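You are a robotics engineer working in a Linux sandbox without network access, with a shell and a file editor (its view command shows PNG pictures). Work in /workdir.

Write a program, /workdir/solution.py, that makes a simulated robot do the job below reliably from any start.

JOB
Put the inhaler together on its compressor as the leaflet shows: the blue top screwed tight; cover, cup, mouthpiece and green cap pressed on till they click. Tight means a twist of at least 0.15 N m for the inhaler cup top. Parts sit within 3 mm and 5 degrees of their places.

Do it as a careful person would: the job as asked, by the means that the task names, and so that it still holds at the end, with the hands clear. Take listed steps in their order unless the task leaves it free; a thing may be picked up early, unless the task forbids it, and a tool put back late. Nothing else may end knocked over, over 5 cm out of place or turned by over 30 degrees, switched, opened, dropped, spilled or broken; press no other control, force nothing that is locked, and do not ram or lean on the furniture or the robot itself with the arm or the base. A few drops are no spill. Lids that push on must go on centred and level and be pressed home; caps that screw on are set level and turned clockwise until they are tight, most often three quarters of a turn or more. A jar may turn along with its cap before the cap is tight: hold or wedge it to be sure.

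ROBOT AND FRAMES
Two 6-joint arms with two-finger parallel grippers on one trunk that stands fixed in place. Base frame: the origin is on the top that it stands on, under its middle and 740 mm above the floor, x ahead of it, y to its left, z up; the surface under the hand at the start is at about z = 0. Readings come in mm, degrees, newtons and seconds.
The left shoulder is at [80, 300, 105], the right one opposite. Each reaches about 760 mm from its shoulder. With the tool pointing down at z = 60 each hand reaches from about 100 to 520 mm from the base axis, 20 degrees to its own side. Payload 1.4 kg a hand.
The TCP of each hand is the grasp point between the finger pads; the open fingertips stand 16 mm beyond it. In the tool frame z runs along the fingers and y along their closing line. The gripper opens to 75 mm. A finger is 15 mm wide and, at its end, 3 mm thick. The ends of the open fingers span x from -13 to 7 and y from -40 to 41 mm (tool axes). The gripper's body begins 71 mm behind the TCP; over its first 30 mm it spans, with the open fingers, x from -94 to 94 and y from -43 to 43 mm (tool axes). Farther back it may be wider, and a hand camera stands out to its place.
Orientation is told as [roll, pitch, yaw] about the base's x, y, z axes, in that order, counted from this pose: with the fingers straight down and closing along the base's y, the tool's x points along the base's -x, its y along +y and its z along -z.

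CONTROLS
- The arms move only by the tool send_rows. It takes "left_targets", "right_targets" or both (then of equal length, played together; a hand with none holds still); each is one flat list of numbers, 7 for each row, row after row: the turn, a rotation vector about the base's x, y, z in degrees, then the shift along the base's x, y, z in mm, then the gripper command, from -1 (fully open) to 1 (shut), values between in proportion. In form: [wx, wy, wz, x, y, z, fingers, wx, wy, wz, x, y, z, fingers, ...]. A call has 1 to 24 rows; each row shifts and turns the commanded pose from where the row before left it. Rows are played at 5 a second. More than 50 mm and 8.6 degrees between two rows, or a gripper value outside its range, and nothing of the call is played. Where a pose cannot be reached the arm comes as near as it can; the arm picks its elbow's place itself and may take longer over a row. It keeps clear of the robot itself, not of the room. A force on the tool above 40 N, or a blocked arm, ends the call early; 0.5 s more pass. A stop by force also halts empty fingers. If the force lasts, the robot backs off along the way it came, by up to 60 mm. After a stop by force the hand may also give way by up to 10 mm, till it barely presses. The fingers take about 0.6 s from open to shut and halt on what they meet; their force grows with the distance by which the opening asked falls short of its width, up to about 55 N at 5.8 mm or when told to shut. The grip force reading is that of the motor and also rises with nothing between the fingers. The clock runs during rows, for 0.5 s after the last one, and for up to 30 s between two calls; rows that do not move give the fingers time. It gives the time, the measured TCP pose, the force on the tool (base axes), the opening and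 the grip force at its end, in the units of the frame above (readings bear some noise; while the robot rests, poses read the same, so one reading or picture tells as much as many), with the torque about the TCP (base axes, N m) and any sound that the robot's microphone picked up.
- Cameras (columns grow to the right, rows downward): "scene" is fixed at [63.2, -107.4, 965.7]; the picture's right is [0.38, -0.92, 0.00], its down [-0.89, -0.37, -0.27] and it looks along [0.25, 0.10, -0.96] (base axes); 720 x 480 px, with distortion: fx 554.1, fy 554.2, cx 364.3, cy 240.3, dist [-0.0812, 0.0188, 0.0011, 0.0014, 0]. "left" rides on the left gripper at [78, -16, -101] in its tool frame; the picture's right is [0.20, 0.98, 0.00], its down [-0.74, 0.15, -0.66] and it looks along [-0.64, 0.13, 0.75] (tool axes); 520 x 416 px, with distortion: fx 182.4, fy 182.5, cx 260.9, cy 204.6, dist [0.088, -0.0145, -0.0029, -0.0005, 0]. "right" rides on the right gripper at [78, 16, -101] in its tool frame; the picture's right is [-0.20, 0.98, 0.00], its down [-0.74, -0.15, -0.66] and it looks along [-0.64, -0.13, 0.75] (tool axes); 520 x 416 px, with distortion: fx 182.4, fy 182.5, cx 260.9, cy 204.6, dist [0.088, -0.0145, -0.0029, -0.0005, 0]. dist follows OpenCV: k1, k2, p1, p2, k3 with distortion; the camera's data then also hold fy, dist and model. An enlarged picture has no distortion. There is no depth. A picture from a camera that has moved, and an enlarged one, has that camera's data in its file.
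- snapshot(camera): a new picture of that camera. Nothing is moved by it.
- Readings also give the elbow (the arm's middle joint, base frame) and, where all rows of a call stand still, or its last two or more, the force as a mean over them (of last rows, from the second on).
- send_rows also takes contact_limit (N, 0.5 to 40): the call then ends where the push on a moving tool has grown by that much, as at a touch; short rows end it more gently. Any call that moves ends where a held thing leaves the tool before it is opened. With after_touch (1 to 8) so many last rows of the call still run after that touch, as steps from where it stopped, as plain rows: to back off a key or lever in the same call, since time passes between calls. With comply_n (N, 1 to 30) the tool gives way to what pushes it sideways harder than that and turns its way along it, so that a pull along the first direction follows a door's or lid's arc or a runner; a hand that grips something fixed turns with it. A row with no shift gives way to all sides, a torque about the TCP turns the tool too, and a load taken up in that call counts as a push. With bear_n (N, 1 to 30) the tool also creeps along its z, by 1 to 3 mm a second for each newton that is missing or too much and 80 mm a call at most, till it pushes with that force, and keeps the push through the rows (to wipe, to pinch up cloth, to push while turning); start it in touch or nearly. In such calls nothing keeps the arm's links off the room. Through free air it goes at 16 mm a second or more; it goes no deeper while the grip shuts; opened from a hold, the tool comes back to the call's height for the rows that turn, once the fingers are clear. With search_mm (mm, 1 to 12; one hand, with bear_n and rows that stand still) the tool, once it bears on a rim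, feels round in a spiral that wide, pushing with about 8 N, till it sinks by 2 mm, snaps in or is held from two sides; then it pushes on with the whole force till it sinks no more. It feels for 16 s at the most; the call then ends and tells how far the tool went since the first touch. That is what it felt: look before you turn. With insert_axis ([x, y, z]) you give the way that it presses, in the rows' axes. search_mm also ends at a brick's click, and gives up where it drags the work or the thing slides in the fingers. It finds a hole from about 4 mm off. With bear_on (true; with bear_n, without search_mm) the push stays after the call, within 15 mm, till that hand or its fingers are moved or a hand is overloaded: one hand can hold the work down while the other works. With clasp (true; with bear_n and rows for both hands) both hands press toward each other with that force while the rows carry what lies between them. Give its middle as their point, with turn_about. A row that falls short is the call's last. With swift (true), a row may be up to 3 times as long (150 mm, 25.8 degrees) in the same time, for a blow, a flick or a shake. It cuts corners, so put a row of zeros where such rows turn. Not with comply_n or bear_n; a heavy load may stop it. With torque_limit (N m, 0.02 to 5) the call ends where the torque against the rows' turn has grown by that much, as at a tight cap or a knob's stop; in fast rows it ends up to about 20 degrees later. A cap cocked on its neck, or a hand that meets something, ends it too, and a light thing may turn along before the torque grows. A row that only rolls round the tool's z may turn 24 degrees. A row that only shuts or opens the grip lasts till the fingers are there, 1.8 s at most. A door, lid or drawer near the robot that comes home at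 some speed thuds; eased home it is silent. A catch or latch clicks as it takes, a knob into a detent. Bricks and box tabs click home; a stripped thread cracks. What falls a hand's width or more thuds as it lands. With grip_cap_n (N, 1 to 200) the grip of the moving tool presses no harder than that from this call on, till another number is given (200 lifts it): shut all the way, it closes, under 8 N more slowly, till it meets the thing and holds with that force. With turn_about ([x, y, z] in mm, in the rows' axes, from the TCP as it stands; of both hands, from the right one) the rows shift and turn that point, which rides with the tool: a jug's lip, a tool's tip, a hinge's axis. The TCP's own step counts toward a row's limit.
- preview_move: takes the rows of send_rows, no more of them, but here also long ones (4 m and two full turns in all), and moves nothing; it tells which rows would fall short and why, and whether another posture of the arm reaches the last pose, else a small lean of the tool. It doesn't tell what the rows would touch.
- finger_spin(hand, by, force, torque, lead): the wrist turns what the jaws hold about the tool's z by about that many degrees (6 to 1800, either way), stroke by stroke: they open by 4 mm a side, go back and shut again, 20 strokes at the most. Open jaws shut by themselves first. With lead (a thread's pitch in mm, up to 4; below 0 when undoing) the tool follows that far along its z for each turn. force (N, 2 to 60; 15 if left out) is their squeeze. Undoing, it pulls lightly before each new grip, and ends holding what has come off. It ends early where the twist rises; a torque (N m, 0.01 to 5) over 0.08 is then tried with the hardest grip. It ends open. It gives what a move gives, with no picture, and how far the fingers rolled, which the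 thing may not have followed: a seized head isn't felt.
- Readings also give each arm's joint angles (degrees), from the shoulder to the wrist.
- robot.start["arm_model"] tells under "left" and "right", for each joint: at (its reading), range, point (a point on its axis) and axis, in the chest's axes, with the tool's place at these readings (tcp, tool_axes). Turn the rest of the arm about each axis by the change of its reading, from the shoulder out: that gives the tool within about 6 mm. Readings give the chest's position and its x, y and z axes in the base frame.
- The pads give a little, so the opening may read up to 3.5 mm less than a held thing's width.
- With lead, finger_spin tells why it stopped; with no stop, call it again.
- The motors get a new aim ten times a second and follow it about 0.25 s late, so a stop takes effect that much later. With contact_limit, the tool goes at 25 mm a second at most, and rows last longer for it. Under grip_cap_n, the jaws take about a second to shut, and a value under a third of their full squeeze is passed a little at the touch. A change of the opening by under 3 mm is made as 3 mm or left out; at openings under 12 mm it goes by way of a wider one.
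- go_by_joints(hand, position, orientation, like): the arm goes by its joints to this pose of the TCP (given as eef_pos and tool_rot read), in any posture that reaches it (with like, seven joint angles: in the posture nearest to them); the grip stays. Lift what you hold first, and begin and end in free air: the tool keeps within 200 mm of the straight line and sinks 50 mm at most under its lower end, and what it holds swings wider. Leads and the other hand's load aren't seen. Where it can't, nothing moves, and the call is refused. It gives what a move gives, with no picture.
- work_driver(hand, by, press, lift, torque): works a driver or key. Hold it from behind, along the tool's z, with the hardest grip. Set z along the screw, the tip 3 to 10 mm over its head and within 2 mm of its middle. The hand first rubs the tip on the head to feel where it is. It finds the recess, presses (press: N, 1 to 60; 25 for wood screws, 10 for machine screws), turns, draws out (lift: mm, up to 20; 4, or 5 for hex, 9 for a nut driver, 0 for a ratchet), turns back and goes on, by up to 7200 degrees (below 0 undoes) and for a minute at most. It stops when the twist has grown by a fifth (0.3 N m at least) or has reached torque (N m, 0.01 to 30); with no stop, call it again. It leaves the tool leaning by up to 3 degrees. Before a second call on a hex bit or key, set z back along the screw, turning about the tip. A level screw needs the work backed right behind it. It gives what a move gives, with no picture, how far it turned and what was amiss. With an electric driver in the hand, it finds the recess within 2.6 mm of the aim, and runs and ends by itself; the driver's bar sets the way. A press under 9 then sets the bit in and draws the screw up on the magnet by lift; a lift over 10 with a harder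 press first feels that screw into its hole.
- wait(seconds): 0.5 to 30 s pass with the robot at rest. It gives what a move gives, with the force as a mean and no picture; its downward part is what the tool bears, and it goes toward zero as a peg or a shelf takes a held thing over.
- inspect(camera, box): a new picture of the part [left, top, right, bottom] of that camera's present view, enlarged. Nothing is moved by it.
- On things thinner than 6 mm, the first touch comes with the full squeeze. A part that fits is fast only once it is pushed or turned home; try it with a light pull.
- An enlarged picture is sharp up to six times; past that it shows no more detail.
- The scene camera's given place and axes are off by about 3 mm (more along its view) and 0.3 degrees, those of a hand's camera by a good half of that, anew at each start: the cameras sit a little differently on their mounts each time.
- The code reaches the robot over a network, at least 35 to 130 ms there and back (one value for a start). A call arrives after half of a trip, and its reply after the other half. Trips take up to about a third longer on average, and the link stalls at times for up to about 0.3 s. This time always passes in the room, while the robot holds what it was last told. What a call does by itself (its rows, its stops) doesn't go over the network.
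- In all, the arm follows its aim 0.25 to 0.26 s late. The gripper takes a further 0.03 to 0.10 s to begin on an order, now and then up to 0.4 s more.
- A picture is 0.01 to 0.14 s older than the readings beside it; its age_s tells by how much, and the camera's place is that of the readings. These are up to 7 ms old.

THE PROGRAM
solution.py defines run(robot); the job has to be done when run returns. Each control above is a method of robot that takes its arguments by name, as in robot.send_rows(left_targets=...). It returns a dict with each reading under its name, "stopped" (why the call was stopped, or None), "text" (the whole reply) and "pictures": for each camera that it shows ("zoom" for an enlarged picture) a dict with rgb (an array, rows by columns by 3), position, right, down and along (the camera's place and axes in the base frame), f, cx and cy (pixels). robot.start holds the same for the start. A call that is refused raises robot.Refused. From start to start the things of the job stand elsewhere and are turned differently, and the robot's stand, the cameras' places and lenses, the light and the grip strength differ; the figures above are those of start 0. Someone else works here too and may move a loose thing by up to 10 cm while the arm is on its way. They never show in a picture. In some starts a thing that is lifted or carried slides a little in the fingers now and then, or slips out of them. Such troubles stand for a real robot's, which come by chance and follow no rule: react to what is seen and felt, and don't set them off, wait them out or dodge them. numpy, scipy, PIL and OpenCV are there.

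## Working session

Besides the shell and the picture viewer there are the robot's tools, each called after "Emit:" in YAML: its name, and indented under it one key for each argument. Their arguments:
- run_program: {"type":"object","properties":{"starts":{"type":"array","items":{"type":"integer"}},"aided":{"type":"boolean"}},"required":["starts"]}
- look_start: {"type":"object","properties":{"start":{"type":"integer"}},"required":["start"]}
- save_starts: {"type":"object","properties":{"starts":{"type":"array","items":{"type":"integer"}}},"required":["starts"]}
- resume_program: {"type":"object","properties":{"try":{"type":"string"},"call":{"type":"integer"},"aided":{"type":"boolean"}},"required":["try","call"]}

Start 0 reads:
t: 0.0
left_eef_pos: [397.6, 295.0, 114.2]
left_tool_rot: [-0.6, 0.7, 0.5]
left_contact_force: [-0.8, -0.2, 0.0]
left_ft_torque: [0.01, -0.04, 0.03]
left_opening: 74.9
left_finger_force: 0.1
left_joint angles: [0.4, 25.1, 0.0, 76.4, 79.2, 89.4, 0.9]
left_elbow: [191.9, 299.2, 344.1]
right_eef_pos: [398.6, -295.0, 121.9]
right_tool_rot: [0.6, 1.0, -0.3]
right_contact_force: [-0.5, -0.5, 0.4]
right_ft_torque: [-0.01, -0.03, 0.0]
right_opening: 74.9
right_finger_force: 0.1
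right_joint angles: [0.5, 25.9, 0.0, 73.5, 81.5, 89.4, 0.8]
right_elbow: [195.0, -298.8, 341.9]
chest position: [-0.2, 0.1, 104.8]
chest axes: [[1.0, 0.0, 0.0], [0.0, 1.0, 0.0], [0.0, 0.0, 1.0]]
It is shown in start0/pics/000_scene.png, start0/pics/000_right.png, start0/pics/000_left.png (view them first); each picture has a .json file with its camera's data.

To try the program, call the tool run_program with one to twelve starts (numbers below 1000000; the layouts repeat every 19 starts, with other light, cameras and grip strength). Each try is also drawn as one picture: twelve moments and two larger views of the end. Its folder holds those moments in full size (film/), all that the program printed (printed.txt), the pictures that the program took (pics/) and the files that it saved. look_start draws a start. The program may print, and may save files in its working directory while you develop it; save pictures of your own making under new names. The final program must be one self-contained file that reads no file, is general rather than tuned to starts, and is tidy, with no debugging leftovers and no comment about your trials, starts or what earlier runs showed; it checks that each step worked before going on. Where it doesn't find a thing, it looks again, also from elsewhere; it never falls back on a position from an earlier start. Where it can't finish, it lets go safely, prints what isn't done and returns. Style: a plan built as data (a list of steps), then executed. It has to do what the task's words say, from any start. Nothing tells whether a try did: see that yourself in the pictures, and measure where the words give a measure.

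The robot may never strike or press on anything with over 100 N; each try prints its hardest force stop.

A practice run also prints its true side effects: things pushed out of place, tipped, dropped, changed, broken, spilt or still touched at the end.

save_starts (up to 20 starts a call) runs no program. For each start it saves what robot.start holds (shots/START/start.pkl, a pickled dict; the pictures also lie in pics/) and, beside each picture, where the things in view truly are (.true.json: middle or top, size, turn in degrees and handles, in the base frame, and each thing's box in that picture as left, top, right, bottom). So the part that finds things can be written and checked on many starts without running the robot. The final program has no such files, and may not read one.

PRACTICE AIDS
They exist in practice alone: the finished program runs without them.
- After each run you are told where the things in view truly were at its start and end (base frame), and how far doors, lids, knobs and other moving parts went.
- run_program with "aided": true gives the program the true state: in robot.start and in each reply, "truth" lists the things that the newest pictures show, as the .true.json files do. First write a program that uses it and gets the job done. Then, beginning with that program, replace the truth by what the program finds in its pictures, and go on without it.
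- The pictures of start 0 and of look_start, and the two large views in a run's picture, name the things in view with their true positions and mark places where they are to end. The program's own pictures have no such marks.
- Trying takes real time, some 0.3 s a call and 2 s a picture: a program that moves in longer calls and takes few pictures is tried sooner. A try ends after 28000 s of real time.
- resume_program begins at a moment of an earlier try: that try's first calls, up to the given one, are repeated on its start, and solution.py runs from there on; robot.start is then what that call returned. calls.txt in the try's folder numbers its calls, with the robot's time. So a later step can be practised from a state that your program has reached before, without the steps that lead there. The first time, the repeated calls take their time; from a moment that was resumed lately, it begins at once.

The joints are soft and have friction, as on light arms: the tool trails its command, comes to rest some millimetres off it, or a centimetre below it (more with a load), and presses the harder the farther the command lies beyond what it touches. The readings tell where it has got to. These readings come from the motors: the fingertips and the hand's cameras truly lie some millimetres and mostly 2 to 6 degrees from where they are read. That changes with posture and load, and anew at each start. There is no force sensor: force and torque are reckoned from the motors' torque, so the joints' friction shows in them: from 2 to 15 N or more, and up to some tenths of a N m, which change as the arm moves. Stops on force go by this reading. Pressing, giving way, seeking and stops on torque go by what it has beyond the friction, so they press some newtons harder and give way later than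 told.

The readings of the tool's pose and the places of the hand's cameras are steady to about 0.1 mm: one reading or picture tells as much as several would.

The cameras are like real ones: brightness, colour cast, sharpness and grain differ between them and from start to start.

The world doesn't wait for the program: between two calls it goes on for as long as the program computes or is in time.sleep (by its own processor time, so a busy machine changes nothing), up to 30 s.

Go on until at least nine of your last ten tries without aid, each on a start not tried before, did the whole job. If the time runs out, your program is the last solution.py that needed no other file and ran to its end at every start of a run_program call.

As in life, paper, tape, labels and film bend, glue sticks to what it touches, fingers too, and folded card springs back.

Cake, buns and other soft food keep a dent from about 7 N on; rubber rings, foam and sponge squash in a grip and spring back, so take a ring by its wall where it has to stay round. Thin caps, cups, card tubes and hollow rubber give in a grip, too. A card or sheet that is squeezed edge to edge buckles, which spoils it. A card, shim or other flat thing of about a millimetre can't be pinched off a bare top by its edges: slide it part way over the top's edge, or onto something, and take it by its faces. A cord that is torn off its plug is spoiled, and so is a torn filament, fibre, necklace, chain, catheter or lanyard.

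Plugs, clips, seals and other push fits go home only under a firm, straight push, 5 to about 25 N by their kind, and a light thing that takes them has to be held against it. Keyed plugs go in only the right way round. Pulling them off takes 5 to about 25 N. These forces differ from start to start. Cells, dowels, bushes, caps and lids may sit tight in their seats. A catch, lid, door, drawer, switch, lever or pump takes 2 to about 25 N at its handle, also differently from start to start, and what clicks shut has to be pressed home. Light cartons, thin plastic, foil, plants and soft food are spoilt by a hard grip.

```bash
cd /workdir; ls -laR . | head -50; cat start0/pics/*.json; nproc; python3 -c "import cv2, scipy, numpy; print(cv2.__version__, scipy.__version__, numpy.__version__)"
```

```text
.:
total 16
drwxr-xr-x  4 agent agent 4096 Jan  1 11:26 .
drwxr-xr-x 22 root  root  4096 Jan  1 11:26 ..
drwxr-xr-x  2 agent agent 4096 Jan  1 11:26 pics
drwxr-xr-x  3 agent agent 4096 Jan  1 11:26 start0

./pics:
total 8
drwxr-xr-x 2 agent agent 4096 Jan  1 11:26 .
drwxr-xr-x 4 agent agent 4096 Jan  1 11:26 ..

./start0:
total 12
drwxr-xr-x 3 agent agent 4096 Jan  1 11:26 .
drwxr-xr-x 4 agent agent 4096 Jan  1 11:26 ..
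drwxr-xr-x 2 agent agent 4096 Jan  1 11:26 pics

./start0/pics:
total 1144
drwxr-xr-x 2 agent agent   4096 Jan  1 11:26 .
drwxr-xr-x 3 agent agent   4096 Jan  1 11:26 ..
-rw-r--r-- 1 agent agent    274 Jan  1  1970 000_left.json
-rw-r--r-- 1 agent agent 263580 Jan  1  1970 000_left.png
-rw-r--r-- 1 agent agent    275 Jan  1  1970 000_right.json
-rw-r--r-- 1 agent agent 323484 Jan  1  1970 000_right.png
-rw-r--r-- 1 agent agent    272 Jan  1  1970 000_scene.json
-rw-r--r-- 1 agent agent 557057 Jan  1  1970 000_scene.png
{"position": [320.9, 280.0, 217.0], "right": [-0.2112, 0.9774, -0.0074], "down": [0.7445, 0.1657, 0.6467], "along": [0.6332, 0.1311, -0.7628], "f": 182.4, "cx": 260.9, "cy": 204.6, "fy": 182.5, "dist": [0.088, -0.0145, -0.0029, -0.0005, 0], "model": "radial", "age_s": 0.03}{"position": [323.3, -279.3, 225.1], "right": [0.2074, 0.9783, 0.0064], "down": [0.7492, -0.1631, 0.6419], "along": [0.629, -0.1283, -0.7667], "f": 182.4, "cx": 260.9, "cy": 204.6, "fy": 182.5, "dist": [0.088, -0.0145, -0.0029, -0.0005, 0], "model": "radial", "age_s": 0.022}{"position": [63.2, -107.4, 965.7], "right": [0.3821, -0.9241, 0.0], "down": [-0.8888, -0.3675, -0.274], "along": [0.2532, 0.1047, -0.9617], "f": 554.1, "cx": 364.3, "cy": 240.3, "fy": 554.2, "dist": [-0.0812, 0.0188, 0.0011, 0.0014, 0], "model": "radial", "age_s": 0.113}2
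4.12.0 1.16.1 2.3.5
```

View /workdir/start0/pics/000_scene.png

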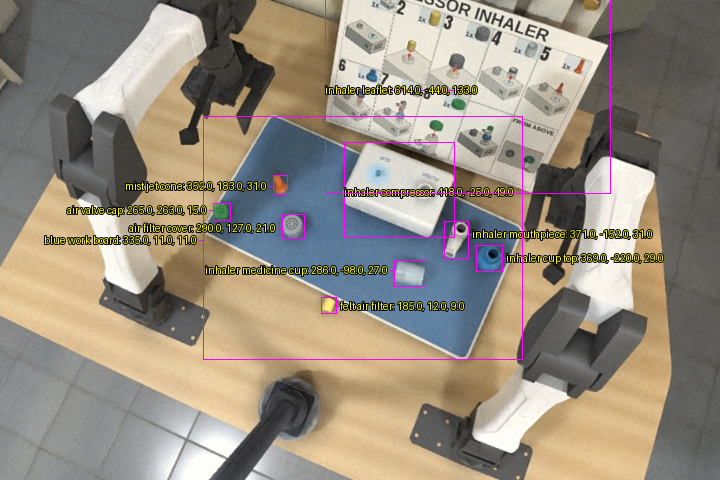

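View /workdir/start0/pics/000_right.png

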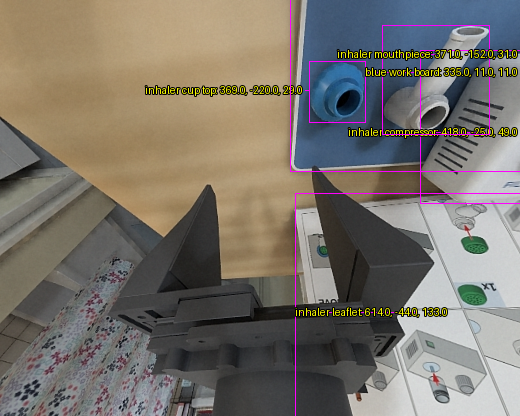

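View /workdir/start0/pics/000_left.png

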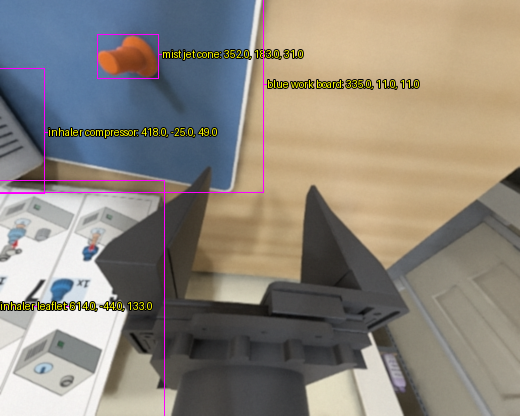

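Emit:
save_starts:
  starts: [0,1,2,3,4,5,6,7,8,9,10,11,12,13,14,15,16,17,18]

```text
shots/0: start.pkl, pics/000_scene.true.json, pics/000_right.true.json, pics/000_left.true.json
shots/1: start.pkl, pics/000_scene.true.json, pics/000_right.true.json, pics/000_left.true.json
shots/2: start.pkl, pics/000_scene.true.json, pics/000_right.true.json, pics/000_left.true.json
shots/3: start.pkl, pics/000_scene.true.json, pics/000_right.true.json, pics/000_left.true.json
shots/4: start.pkl, pics/000_scene.true.json, pics/000_right.true.json, pics/000_left.true.json
shots/5: start.pkl, pics/000_scene.true.json, pics/000_right.true.json, pics/000_left.true.json
shots/6: start.pkl, pics/000_scene.true.json, pics/000_right.true.json, pics/000_left.true.json
shots/7: start.pkl, pics/000_scene.true.json, pics/000_right.true.json, pics/000_left.true.json
shots/8: start.pkl, pics/000_scene.true.json, pics/000_right.true.json, pics/000_left.true.json
shots/9: start.pkl, pics/000_scene.true.json, pics/000_right.true.json, pics/000_left.true.json
shots/10: start.pkl, pics/000_scene.true.json, pics/000_right.true.json, pics/000_left.true.json
shots/11: start.pkl, pics/000_scene.true.json, pics/000_right.true.json, pics/000_left.true.json
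shots/12: start.pkl, pics/000_scene.true.json, pics/000_right.true.json, pics/000_left.true.json
shots/13: start.pkl, pics/000_scene.true.json, pics/000_right.true.json, pics/000_left.true.json
shots/14: start.pkl, pics/000_scene.true.json, pics/000_right.true.json, pics/000_left.true.json
shots/15: start.pkl, pics/000_scene.true.json, pics/000_right.true.json, pics/000_left.true.json
shots/16: start.pkl, pics/000_scene.true.json, pics/000_right.true.json, pics/000_left.true.json
shots/17: start.pkl, pics/000_scene.true.json, pics/000_right.true.json, pics/000_left.true.json
shots/18: start.pkl, pics/000_scene.true.json, pics/000_right.true.json, pics/000_left.true.json
```

```bash
cd /workdir; cat > solution.py <<'EOF'
import numpy as np
from PIL import Image
def run(robot):
    print({k:(v if k not in('pictures',) else list(v)) for k,v in robot.start.items()})
    for n,b in [('leaf',[320,0,620,200]),('leaf1',[325,0,475,100]),('leaf2',[440,20,620,140]),('leaf3',[320,55,470,155]),('leaf4',[430,80,600,195]),('comp',[330,135,480,240]),('pl',[200,160,320,245]),('pr',[385,210,515,300]),('pf',[290,270,380,330])]:
        r=robot.inspect(camera='scene',box=b)
        p=r['pictures']['zoom']
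        print(n,{k:(v if k!='rgb' else v.shape) for k,v in p.items()})
    print(r)
EOF
```

```text
(no output)
```

Emit:
run_program:
  starts: [0]
  aided: true

```text
start 0: the program ran to its end; ended at 1 s after 9 calls; force stops 0; side effects: none; picture: runs/002_start0/film.png
truly, at the start (base frame, mm): inhaler compressor middle [418.0, -25.0, 49.0], turned 89.0 degrees; felt air filter middle [185.0, 12.0, 9.0], turned -91.0 degrees; mist jet cone middle [352.0, 183.0, 31.0], turned -60.0 degrees; air filter cover middle [290.0, 127.0, 21.0], turned 45.0 degrees; inhaler medicine cup middle [286.0, -98.0, 27.0], turned -12.0 degrees; inhaler cup top middle [369.0, -220.0, 29.0], turned -138.0 degrees; inhaler mouthpiece middle [371.0, -152.0, 31.0], turned -94.0 degrees; air valve cap middle [265.0, 263.0, 15.0], turned 148.0 degrees; blue work board middle [335.0, 11.0, 11.0], turned -94.0 degrees; inhaler leaflet middle [614.0, -44.0, 133.0], turned -88.0 degrees
truly, at the end (base frame, mm): inhaler compressor middle [418.0, -25.0, 49.0], turned 89.0 degrees; felt air filter middle [185.0, 12.0, 9.0], turned -91.0 degrees; mist jet cone middle [352.0, 183.0, 31.0], turned -60.0 degrees; air filter cover middle [290.0, 127.0, 21.0], turned 45.0 degrees; inhaler medicine cup middle [286.0, -98.0, 27.0], turned -12.0 degrees; inhaler cup top middle [369.0, -220.0, 29.0], turned -138.0 degrees; inhaler mouthpiece middle [371.0, -152.0, 31.0], turned -94.0 degrees; air valve cap middle [265.0, 263.0, 15.0], turned 148.0 degrees; blue work board middle [335.0, 11.0, 11.0], turned -94.0 degrees; inhaler leaflet middle [614.0, -44.0, 133.0], turned -88.0 degrees
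aw': -91.0, 'tilt': 90, 'foot_top_z': [-4.0, 22.0]}, {'name': 'mist jet cone', 'centre': [352.0, 183.0, 31.0], 'size': [25.0, 25.0, 46.0], 'yaw': -60.0, 'tilt': 0, 'foot_top_z': [8.0, 54.0]}, {'name': 'air filter cover', 'centre': [290.0, 127.0, 21.0], 'size': [37.0, 37.0, 26.0], 'yaw': 45.0, 'tilt': 0, 'foot_top_z': [8.0, 34.0]}, {'name': 'inhaler medicine cup', 'centre': [286.0, -98.0, 27.0], 'size': [38.0, 38.0, 48.0], 'yaw': -12.0, 'tilt': 90, 'foot_top_z': [8.0, 46.0]}, {'name': 'inhaler cup top', 'centre': [369.0, -220.0, 29.0], 'size': [44.0, 44.0, 42.0], 'yaw': -138.0, 'tilt': 0, 'foot_top_z': [8.0, 50.0]}, {'name': 'inhaler mouthpiece', 'centre': [371.0, -152.0, 31.0], 'size': [29.0, 66.0, 46.0], 'yaw': -94.0, 'tilt': 0, 'foot_top_z': [8.0, 54.0]}, {'name': 'air valve cap', 'centre': [265.0, 263.0, 15.0], 'size': [29.0, 29.0, 13.0], 'yaw': 148.0, 'tilt': 0, 'foot_top_z': [8.0, 21.0]}, {'name': 'blue work board', 'centre': [335.0, 11.0, 11.0], 'size': [530.0, 270.0, 21.0], 'yaw': -94.0, 'tilt': 0, 'foot_top_z': [0.0, 21.0]}, {'name': 'inhaler leaflet', 'centre': [614.0, -44.0, 133.0], 'size': [420.0, 193.0, 265.0], 'yaw': -88.0, 'tilt': 0, 'foot_top_z': [0.0, 265.0]}], 'pictures': {'zoom': {'position': array([  63.2, -107.4,  965.7]), 'right': array([ 0.3821, -0.9241,  0.    ]), 'down': array([-0.8888, -0.3675, -0.274 ]), 'along': array([ 0.2532,  0.1047, -0.9617]), 'f': 4416.3, 'cx': 594.7, 'cy': -235.9, 'age_s': 0.074, 'rgb': array([[[ 88, 112, 143],
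        [ 80, 105, 135],
        [ 80, 110, 138],
        ...,
        [ 82, 107, 134],
        [ 82, 107, 135],
        [ 77, 102, 130]],

       [[ 83, 110, 142],
        [ 84, 112, 141],
        [ 84, 110, 140],
        ...,
        [ 82, 108, 134],
        [ 83, 109, 136],
        [ 79, 104, 133]],

       [[ 81, 111, 140],
        [ 85, 113, 138],
        [ 83, 110, 138],
        ...,
        [ 80, 105, 131],
        [ 84, 109, 136],
        [ 83, 106, 134]],

       ...,

       [[183, 158, 117],
        [180, 156, 116],
        [179, 154, 115],
        ...,
        [172, 146, 105],
        [173, 147, 106],
        [174, 146, 107]],

       [[183, 156, 117],
        [180, 154, 114],
        [179, 153, 114],
        ...,
        [171, 146, 105],
        [171, 144, 104],
        [170, 144, 102]],

       [[182, 153, 115],
        [181, 153, 115],
        [179, 151, 112],
        ...,
        [163, 140, 100],
        [168, 143, 104],
        [168, 145, 102]]], shape=(482, 720, 3), dtype=uint8)}}}
```

```bash
cd /workdir; ls -R runs | head -60; cat runs/002_start0/calls.txt; head -c 6000 runs/002_start0/printed.txt
```

```text
runs:
002_start0

runs/002_start0:
calls.txt
film
film.png
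pics
printed.txt
solution.py

runs/002_start0/film:
00_0s.png
01_0s.png
02_0s.png
03_0s.png
04_0s.png
05_0s.png
06_1s.png
07_1s.png
08_1s.png
09_1s.png
10_1s.png
11_1s.png

runs/002_start0/pics:
000_left.json
000_left.png
000_right.json
000_right.png
000_scene.json
000_scene.png
001_zoom.json
001_zoom.png
002_zoom.json
002_zoom.png
003_zoom.json
003_zoom.png
004_zoom.json
004_zoom.png
005_zoom.json
005_zoom.png
006_zoom.json
006_zoom.png
007_zoom.json
007_zoom.png
008_zoom.json
008_zoom.png
009_zoom.json
009_zoom.png
1 0.1 s inspect
2 0.2 s inspect
3 0.3 s inspect
4 0.4 s inspect
5 0.5 s inspect
6 0.6 s inspect
7 0.7 s inspect
8 0.9 s inspect
9 1.0 s inspect
{'stopped': None, 'text': 't: 0.0\nleft_eef_pos: [397.6, 295.0, 114.2]\nleft_tool_rot: [-0.6, 0.7, 0.5]\nleft_contact_force: [-0.8, -0.2, 0.0]\nleft_ft_torque: [0.01, -0.04, 0.03]\nleft_opening: 74.9\nleft_finger_force: 0.1\nleft_joint angles: [0.4, 25.1, 0.0, 76.4, 79.2, 89.4, 0.9]\nleft_elbow: [191.9, 299.2, 344.1]\nright_eef_pos: [398.6, -295.0, 121.9]\nright_tool_rot: [0.6, 1.0, -0.3]\nright_contact_force: [-0.5, -0.5, 0.4]\nright_ft_torque: [-0.01, -0.03, 0.0]\nright_opening: 74.9\nright_finger_force: 0.1\nright_joint angles: [0.5, 25.9, 0.0, 73.5, 81.5, 89.4, 0.8]\nright_elbow: [195.0, -298.8, 341.9]\nchest position: [-0.2, 0.1, 104.8]\nchest axes: [[1.0, 0.0, 0.0], [0.0, 1.0, 0.0], [0.0, 0.0, 1.0]]', 't': 0.0, 'left_eef_pos': [397.6, 295.0, 114.2], 'left_tool_rot': [-0.6, 0.7, 0.5], 'left_contact_force': [-0.8, -0.2, 0.0], 'left_ft_torque': [0.01, -0.04, 0.03], 'left_opening': 74.9, 'left_finger_force': 0.1, 'left_joint angles': [0.4, 25.1, 0.0, 76.4, 79.2, 89.4, 0.9], 'left_elbow': [191.9, 299.2, 344.1], 'right_eef_pos': [398.6, -295.0, 121.9], 'right_tool_rot': [0.6, 1.0, -0.3], 'right_contact_force': [-0.5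, -0.5, 0.4], 'right_ft_torque': [-0.01, -0.03, 0.0], 'right_opening': 74.9, 'right_finger_force': 0.1, 'right_joint angles': [0.5, 25.9, 0.0, 73.5, 81.5, 89.4, 0.8], 'right_elbow': [195.0, -298.8, 341.9], 'chest position': [-0.2, 0.1, 104.8], 'chest axes': [[1.0, 0.0, 0.0], [0.0, 1.0, 0.0], [0.0, 0.0, 1.0]], 'truth': [{'name': 'inhaler compressor', 'centre': [418.0, -25.0, 49.0], 'size': [170.0, 110.0, 81.0], 'yaw': 89.0, 'tilt': 0, 'foot_top_z': [8.0, 89.0]}, {'name': 'felt air filter', 'centre': [185.0, 12.0, 9.0], 'size': [19.0, 19.0, 22.0], 'yaw': -91.0, 'tilt': 90, 'foot_top_z': [-4.0, 22.0]}, {'name': 'mist jet cone', 'centre': [352.0, 183.0, 31.0], 'size': [25.0, 25.0, 46.0], 'yaw': -60.0, 'tilt': 0, 'foot_top_z': [8.0, 54.0]}, {'name': 'air filter cover', 'centre': [290.0, 127.0, 21.0], 'size': [37.0, 37.0, 26.0], 'yaw': 45.0, 'tilt': 0, 'foot_top_z': [8.0, 34.0]}, {'name': 'inhaler medicine cup', 'centre': [286.0, -98.0, 27.0], 'size': [38.0, 38.0, 48.0], 'yaw': -12.0, 'tilt': 90, 'foot_top_z': [8.0, 46.0]}, {'name': 'inhaler cup top', 'centre': [369.0, -220.0, 29.0], 'size': [44.0, 44.0, 42.0], 'yaw': -138.0, 'tilt': 0, 'foot_top_z': [8.0, 50.0]}, {'name': 'inhaler mouthpiece', 'centre': [371.0, -152.0, 31.0], 'size': [29.0, 66.0, 46.0], 'yaw': -94.0, 'tilt': 0, 'foot_top_z': [8.0, 54.0]}, {'name': 'air valve cap', 'centre': [265.0, 263.0, 15.0], 'size': [29.0, 29.0, 13.0], 'yaw': 148.0, 'tilt': 0, 'foot_top_z': [8.0, 21.0]}, {'name': 'blue work board', 'centre': [335.0, 11.0, 11.0], 'size': [530.0, 270.0, 21.0], 'yaw': -94.0, 'tilt': 0, 'foot_top_z': [0.0, 21.0]}, {'name': 'inhaler leaflet', 'centre': [614.0, -44.0, 133.0], 'size': [420.0, 193.0, 265.0], 'yaw': -88.0, 'tilt': 0, 'foot_top_z': [0.0, 265.0]}], 'pictures': ['scene', 'right', 'left'], 'arm_model':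 {'left': {'at': [0.45, 25.14, 0.0, 76.35, 79.18, 89.4, 0.92], 'range': [[-148.0, 173.0], [-88.0, 118.0], [0.0, 0.0], [2.0, 175.0], [-88.0, 88.0], [2.0, 178.0], [-118.0, 118.0]], 'point': [[60.0, 300.0, -40.9], [80.0, 299.8, 0.0], [80.0, 299.8, 0.0], [192.2, 298.9, 239.0], [444.2, 297.0, 249.0], [482.8, 296.7, 174.5], [442.9, 296.6, 139.7]], 'axis': [[0.0, 0.0, -1.0], [0.0079, 1.0, 0.0], [0.0, 0.0, 0.0], [0.0079, 1.0, 0.0], [0.0079, 1.0, 0.0], [0.9999, -0.0079, -0.0118], [0.0118, 0.0103, 0.9999]], 'slides': [False, False, False, False, False, False, False], 'tcp': [397.4, 294.9, 9.3], 'tool_axes': [[-0.9999, -0.0083, 0.0119], [-0.0084, 0.9999, -0.0102], [-0.0118, -0.0103, -0.9999]]}, 'right': {'at': [0.48, 25.94, 0.0, 73.55, 81.53, 89.42, 0.76], 'range': [[-148.0, 173.0], [-88.0, 118.0], [0.0, 0.0], [2.0, 175.0], [-88.0, 88.0], [2.0, 178.0], [-118.0, 118.0]], 'point': [[60.0, -300.0, -40.9], [80.0, -299.8, 0.0], [80.0, -299.8, 0.0], [195.5, -298.8, 237.4], [447.0, -296.7, 256.2], [485.2, -296.4, 181.6], [445.0, -296.4, 147.0]], 'axis': [[0.0, 0.0, 1.0], [-0.0084, 1.0, 0.0], [0.0, 0.0, 0.0], [-0.0084, 1.0, 0.0], [-0.0084, 1.0, 0.0], [-0.9998, -0.0084, 0.0178], [-0.0179, 0.0099, -0.9998]], 'slides': [False, False, False, False, False, False, False], 'tcp': [398.7, -294.9, 16.8], 'tool_axes': [[-0.9998, 0.0047, 0.0179], [0.0049, 0.9999, 0.0099], [-0.0179, 0.0099, -0.9998]]}}}
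leaf {'position': array([  63.2, -107.4,  965.7]), 'right': array([ 0.3821, -0.9241,  0.    ]), 'down': array([-0.8888, -0.3675, -0.274 ]), 'along': array([ 0.2532,  0.1047, -0.9617]), 'f': 1285.9, 'cx': 106.6, 'cy': 575.7, 'age_s': 0.06, 'rgb': (482, 720, 3)}
leaf1 {'position': array([  63.2, -107.4,  965.7]), 'right': array([ 0.3821, -0.9241,  0.    ]), 'down': array([-0.8888, -0.3675, -0.274 ]), 'along': array([ 0.2532,  0.1047, -0.9617]), 'f': 2573.8, 'cx': 191.6, 'cy': 1137.8, 'age_s': 0.103, 'rgb': (482, 720, 3)}
leaf2 {'position': array([  63.2, -107.4,  965.7]), 'right': array([ 0.3821, -0.9241,  0.    ]), 'down': array([-0.8888, -0.3675, -0.274 ]), 'along': array([ 0.2532,  0.1047, -0.9617]), 'f': 2116.4, 'cx': -287.4, 'cy': 867.0, 'age_s': 0.09, 'rgb': (482, 720, 3)}
leaf3 {'position': array([  63.2, -107.4,  965.7]), 'right': array([ 0.3821, -0.9241,  0.    ]), 'down': array([-0.8888, -0.3675, -0.274 ]), 'along': array([ 0.2532,  0.1047, -0.9617]), 'f': 2615.1, 'cx': 213.5, 'cy': 885.6, 'age_s': 0.057, 'rgb': (482, 720, 3)}
leaf4 {'position': array([  63.2, -107.4,  965.7]), 'right': array([ 0.3821, -0.9241,  0.    ]), 'down': array([-0.8888, -0.3675, -0.274 ]), 'along': array([ 0.2532,  0.1047, -0.9617]), 'f': 2256.8, 'cx': -263.5, 'cy': 666.9, 'age_s': 0.11, 'rgb': (482, 720, 3)}
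comp {'position': array([  63.2, -107.4,  965.7]), 'right': array([ 0.3821, -0.9241,  0.    ]), 'down': array([-0.8888, -0.3675, -0.274 ]), 'along': array([ 0.2532,  0.1047, -0.9617]), 'f': 2529.6, 'cx': 172.8, 'cy': 483.7, 'age_s': 0.087, 'rgb': (482, 720, 3)}
pl {'position': array([  63.2, -107.4,  965.7]), 'right': array([ 0.3821, -0.9241,  0.    ]),
```

View /workdir/runs/002_start0/pics/001_zoom.png

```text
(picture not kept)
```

View /workdir/runs/002_start0/pics/002_zoom.png

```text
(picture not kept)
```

View /workdir/runs/002_start0/pics/003_zoom.png

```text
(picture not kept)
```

View /workdir/runs/002_start0/pics/004_zoom.png

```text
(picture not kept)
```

View /workdir/runs/002_start0/pics/005_zoom.png

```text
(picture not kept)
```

View /workdir/runs/002_start0/pics/006_zoom.png

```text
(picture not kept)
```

View /workdir/runs/002_start0/pics/007_zoom.png

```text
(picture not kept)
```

View /workdir/runs/002_start0/pics/008_zoom.png

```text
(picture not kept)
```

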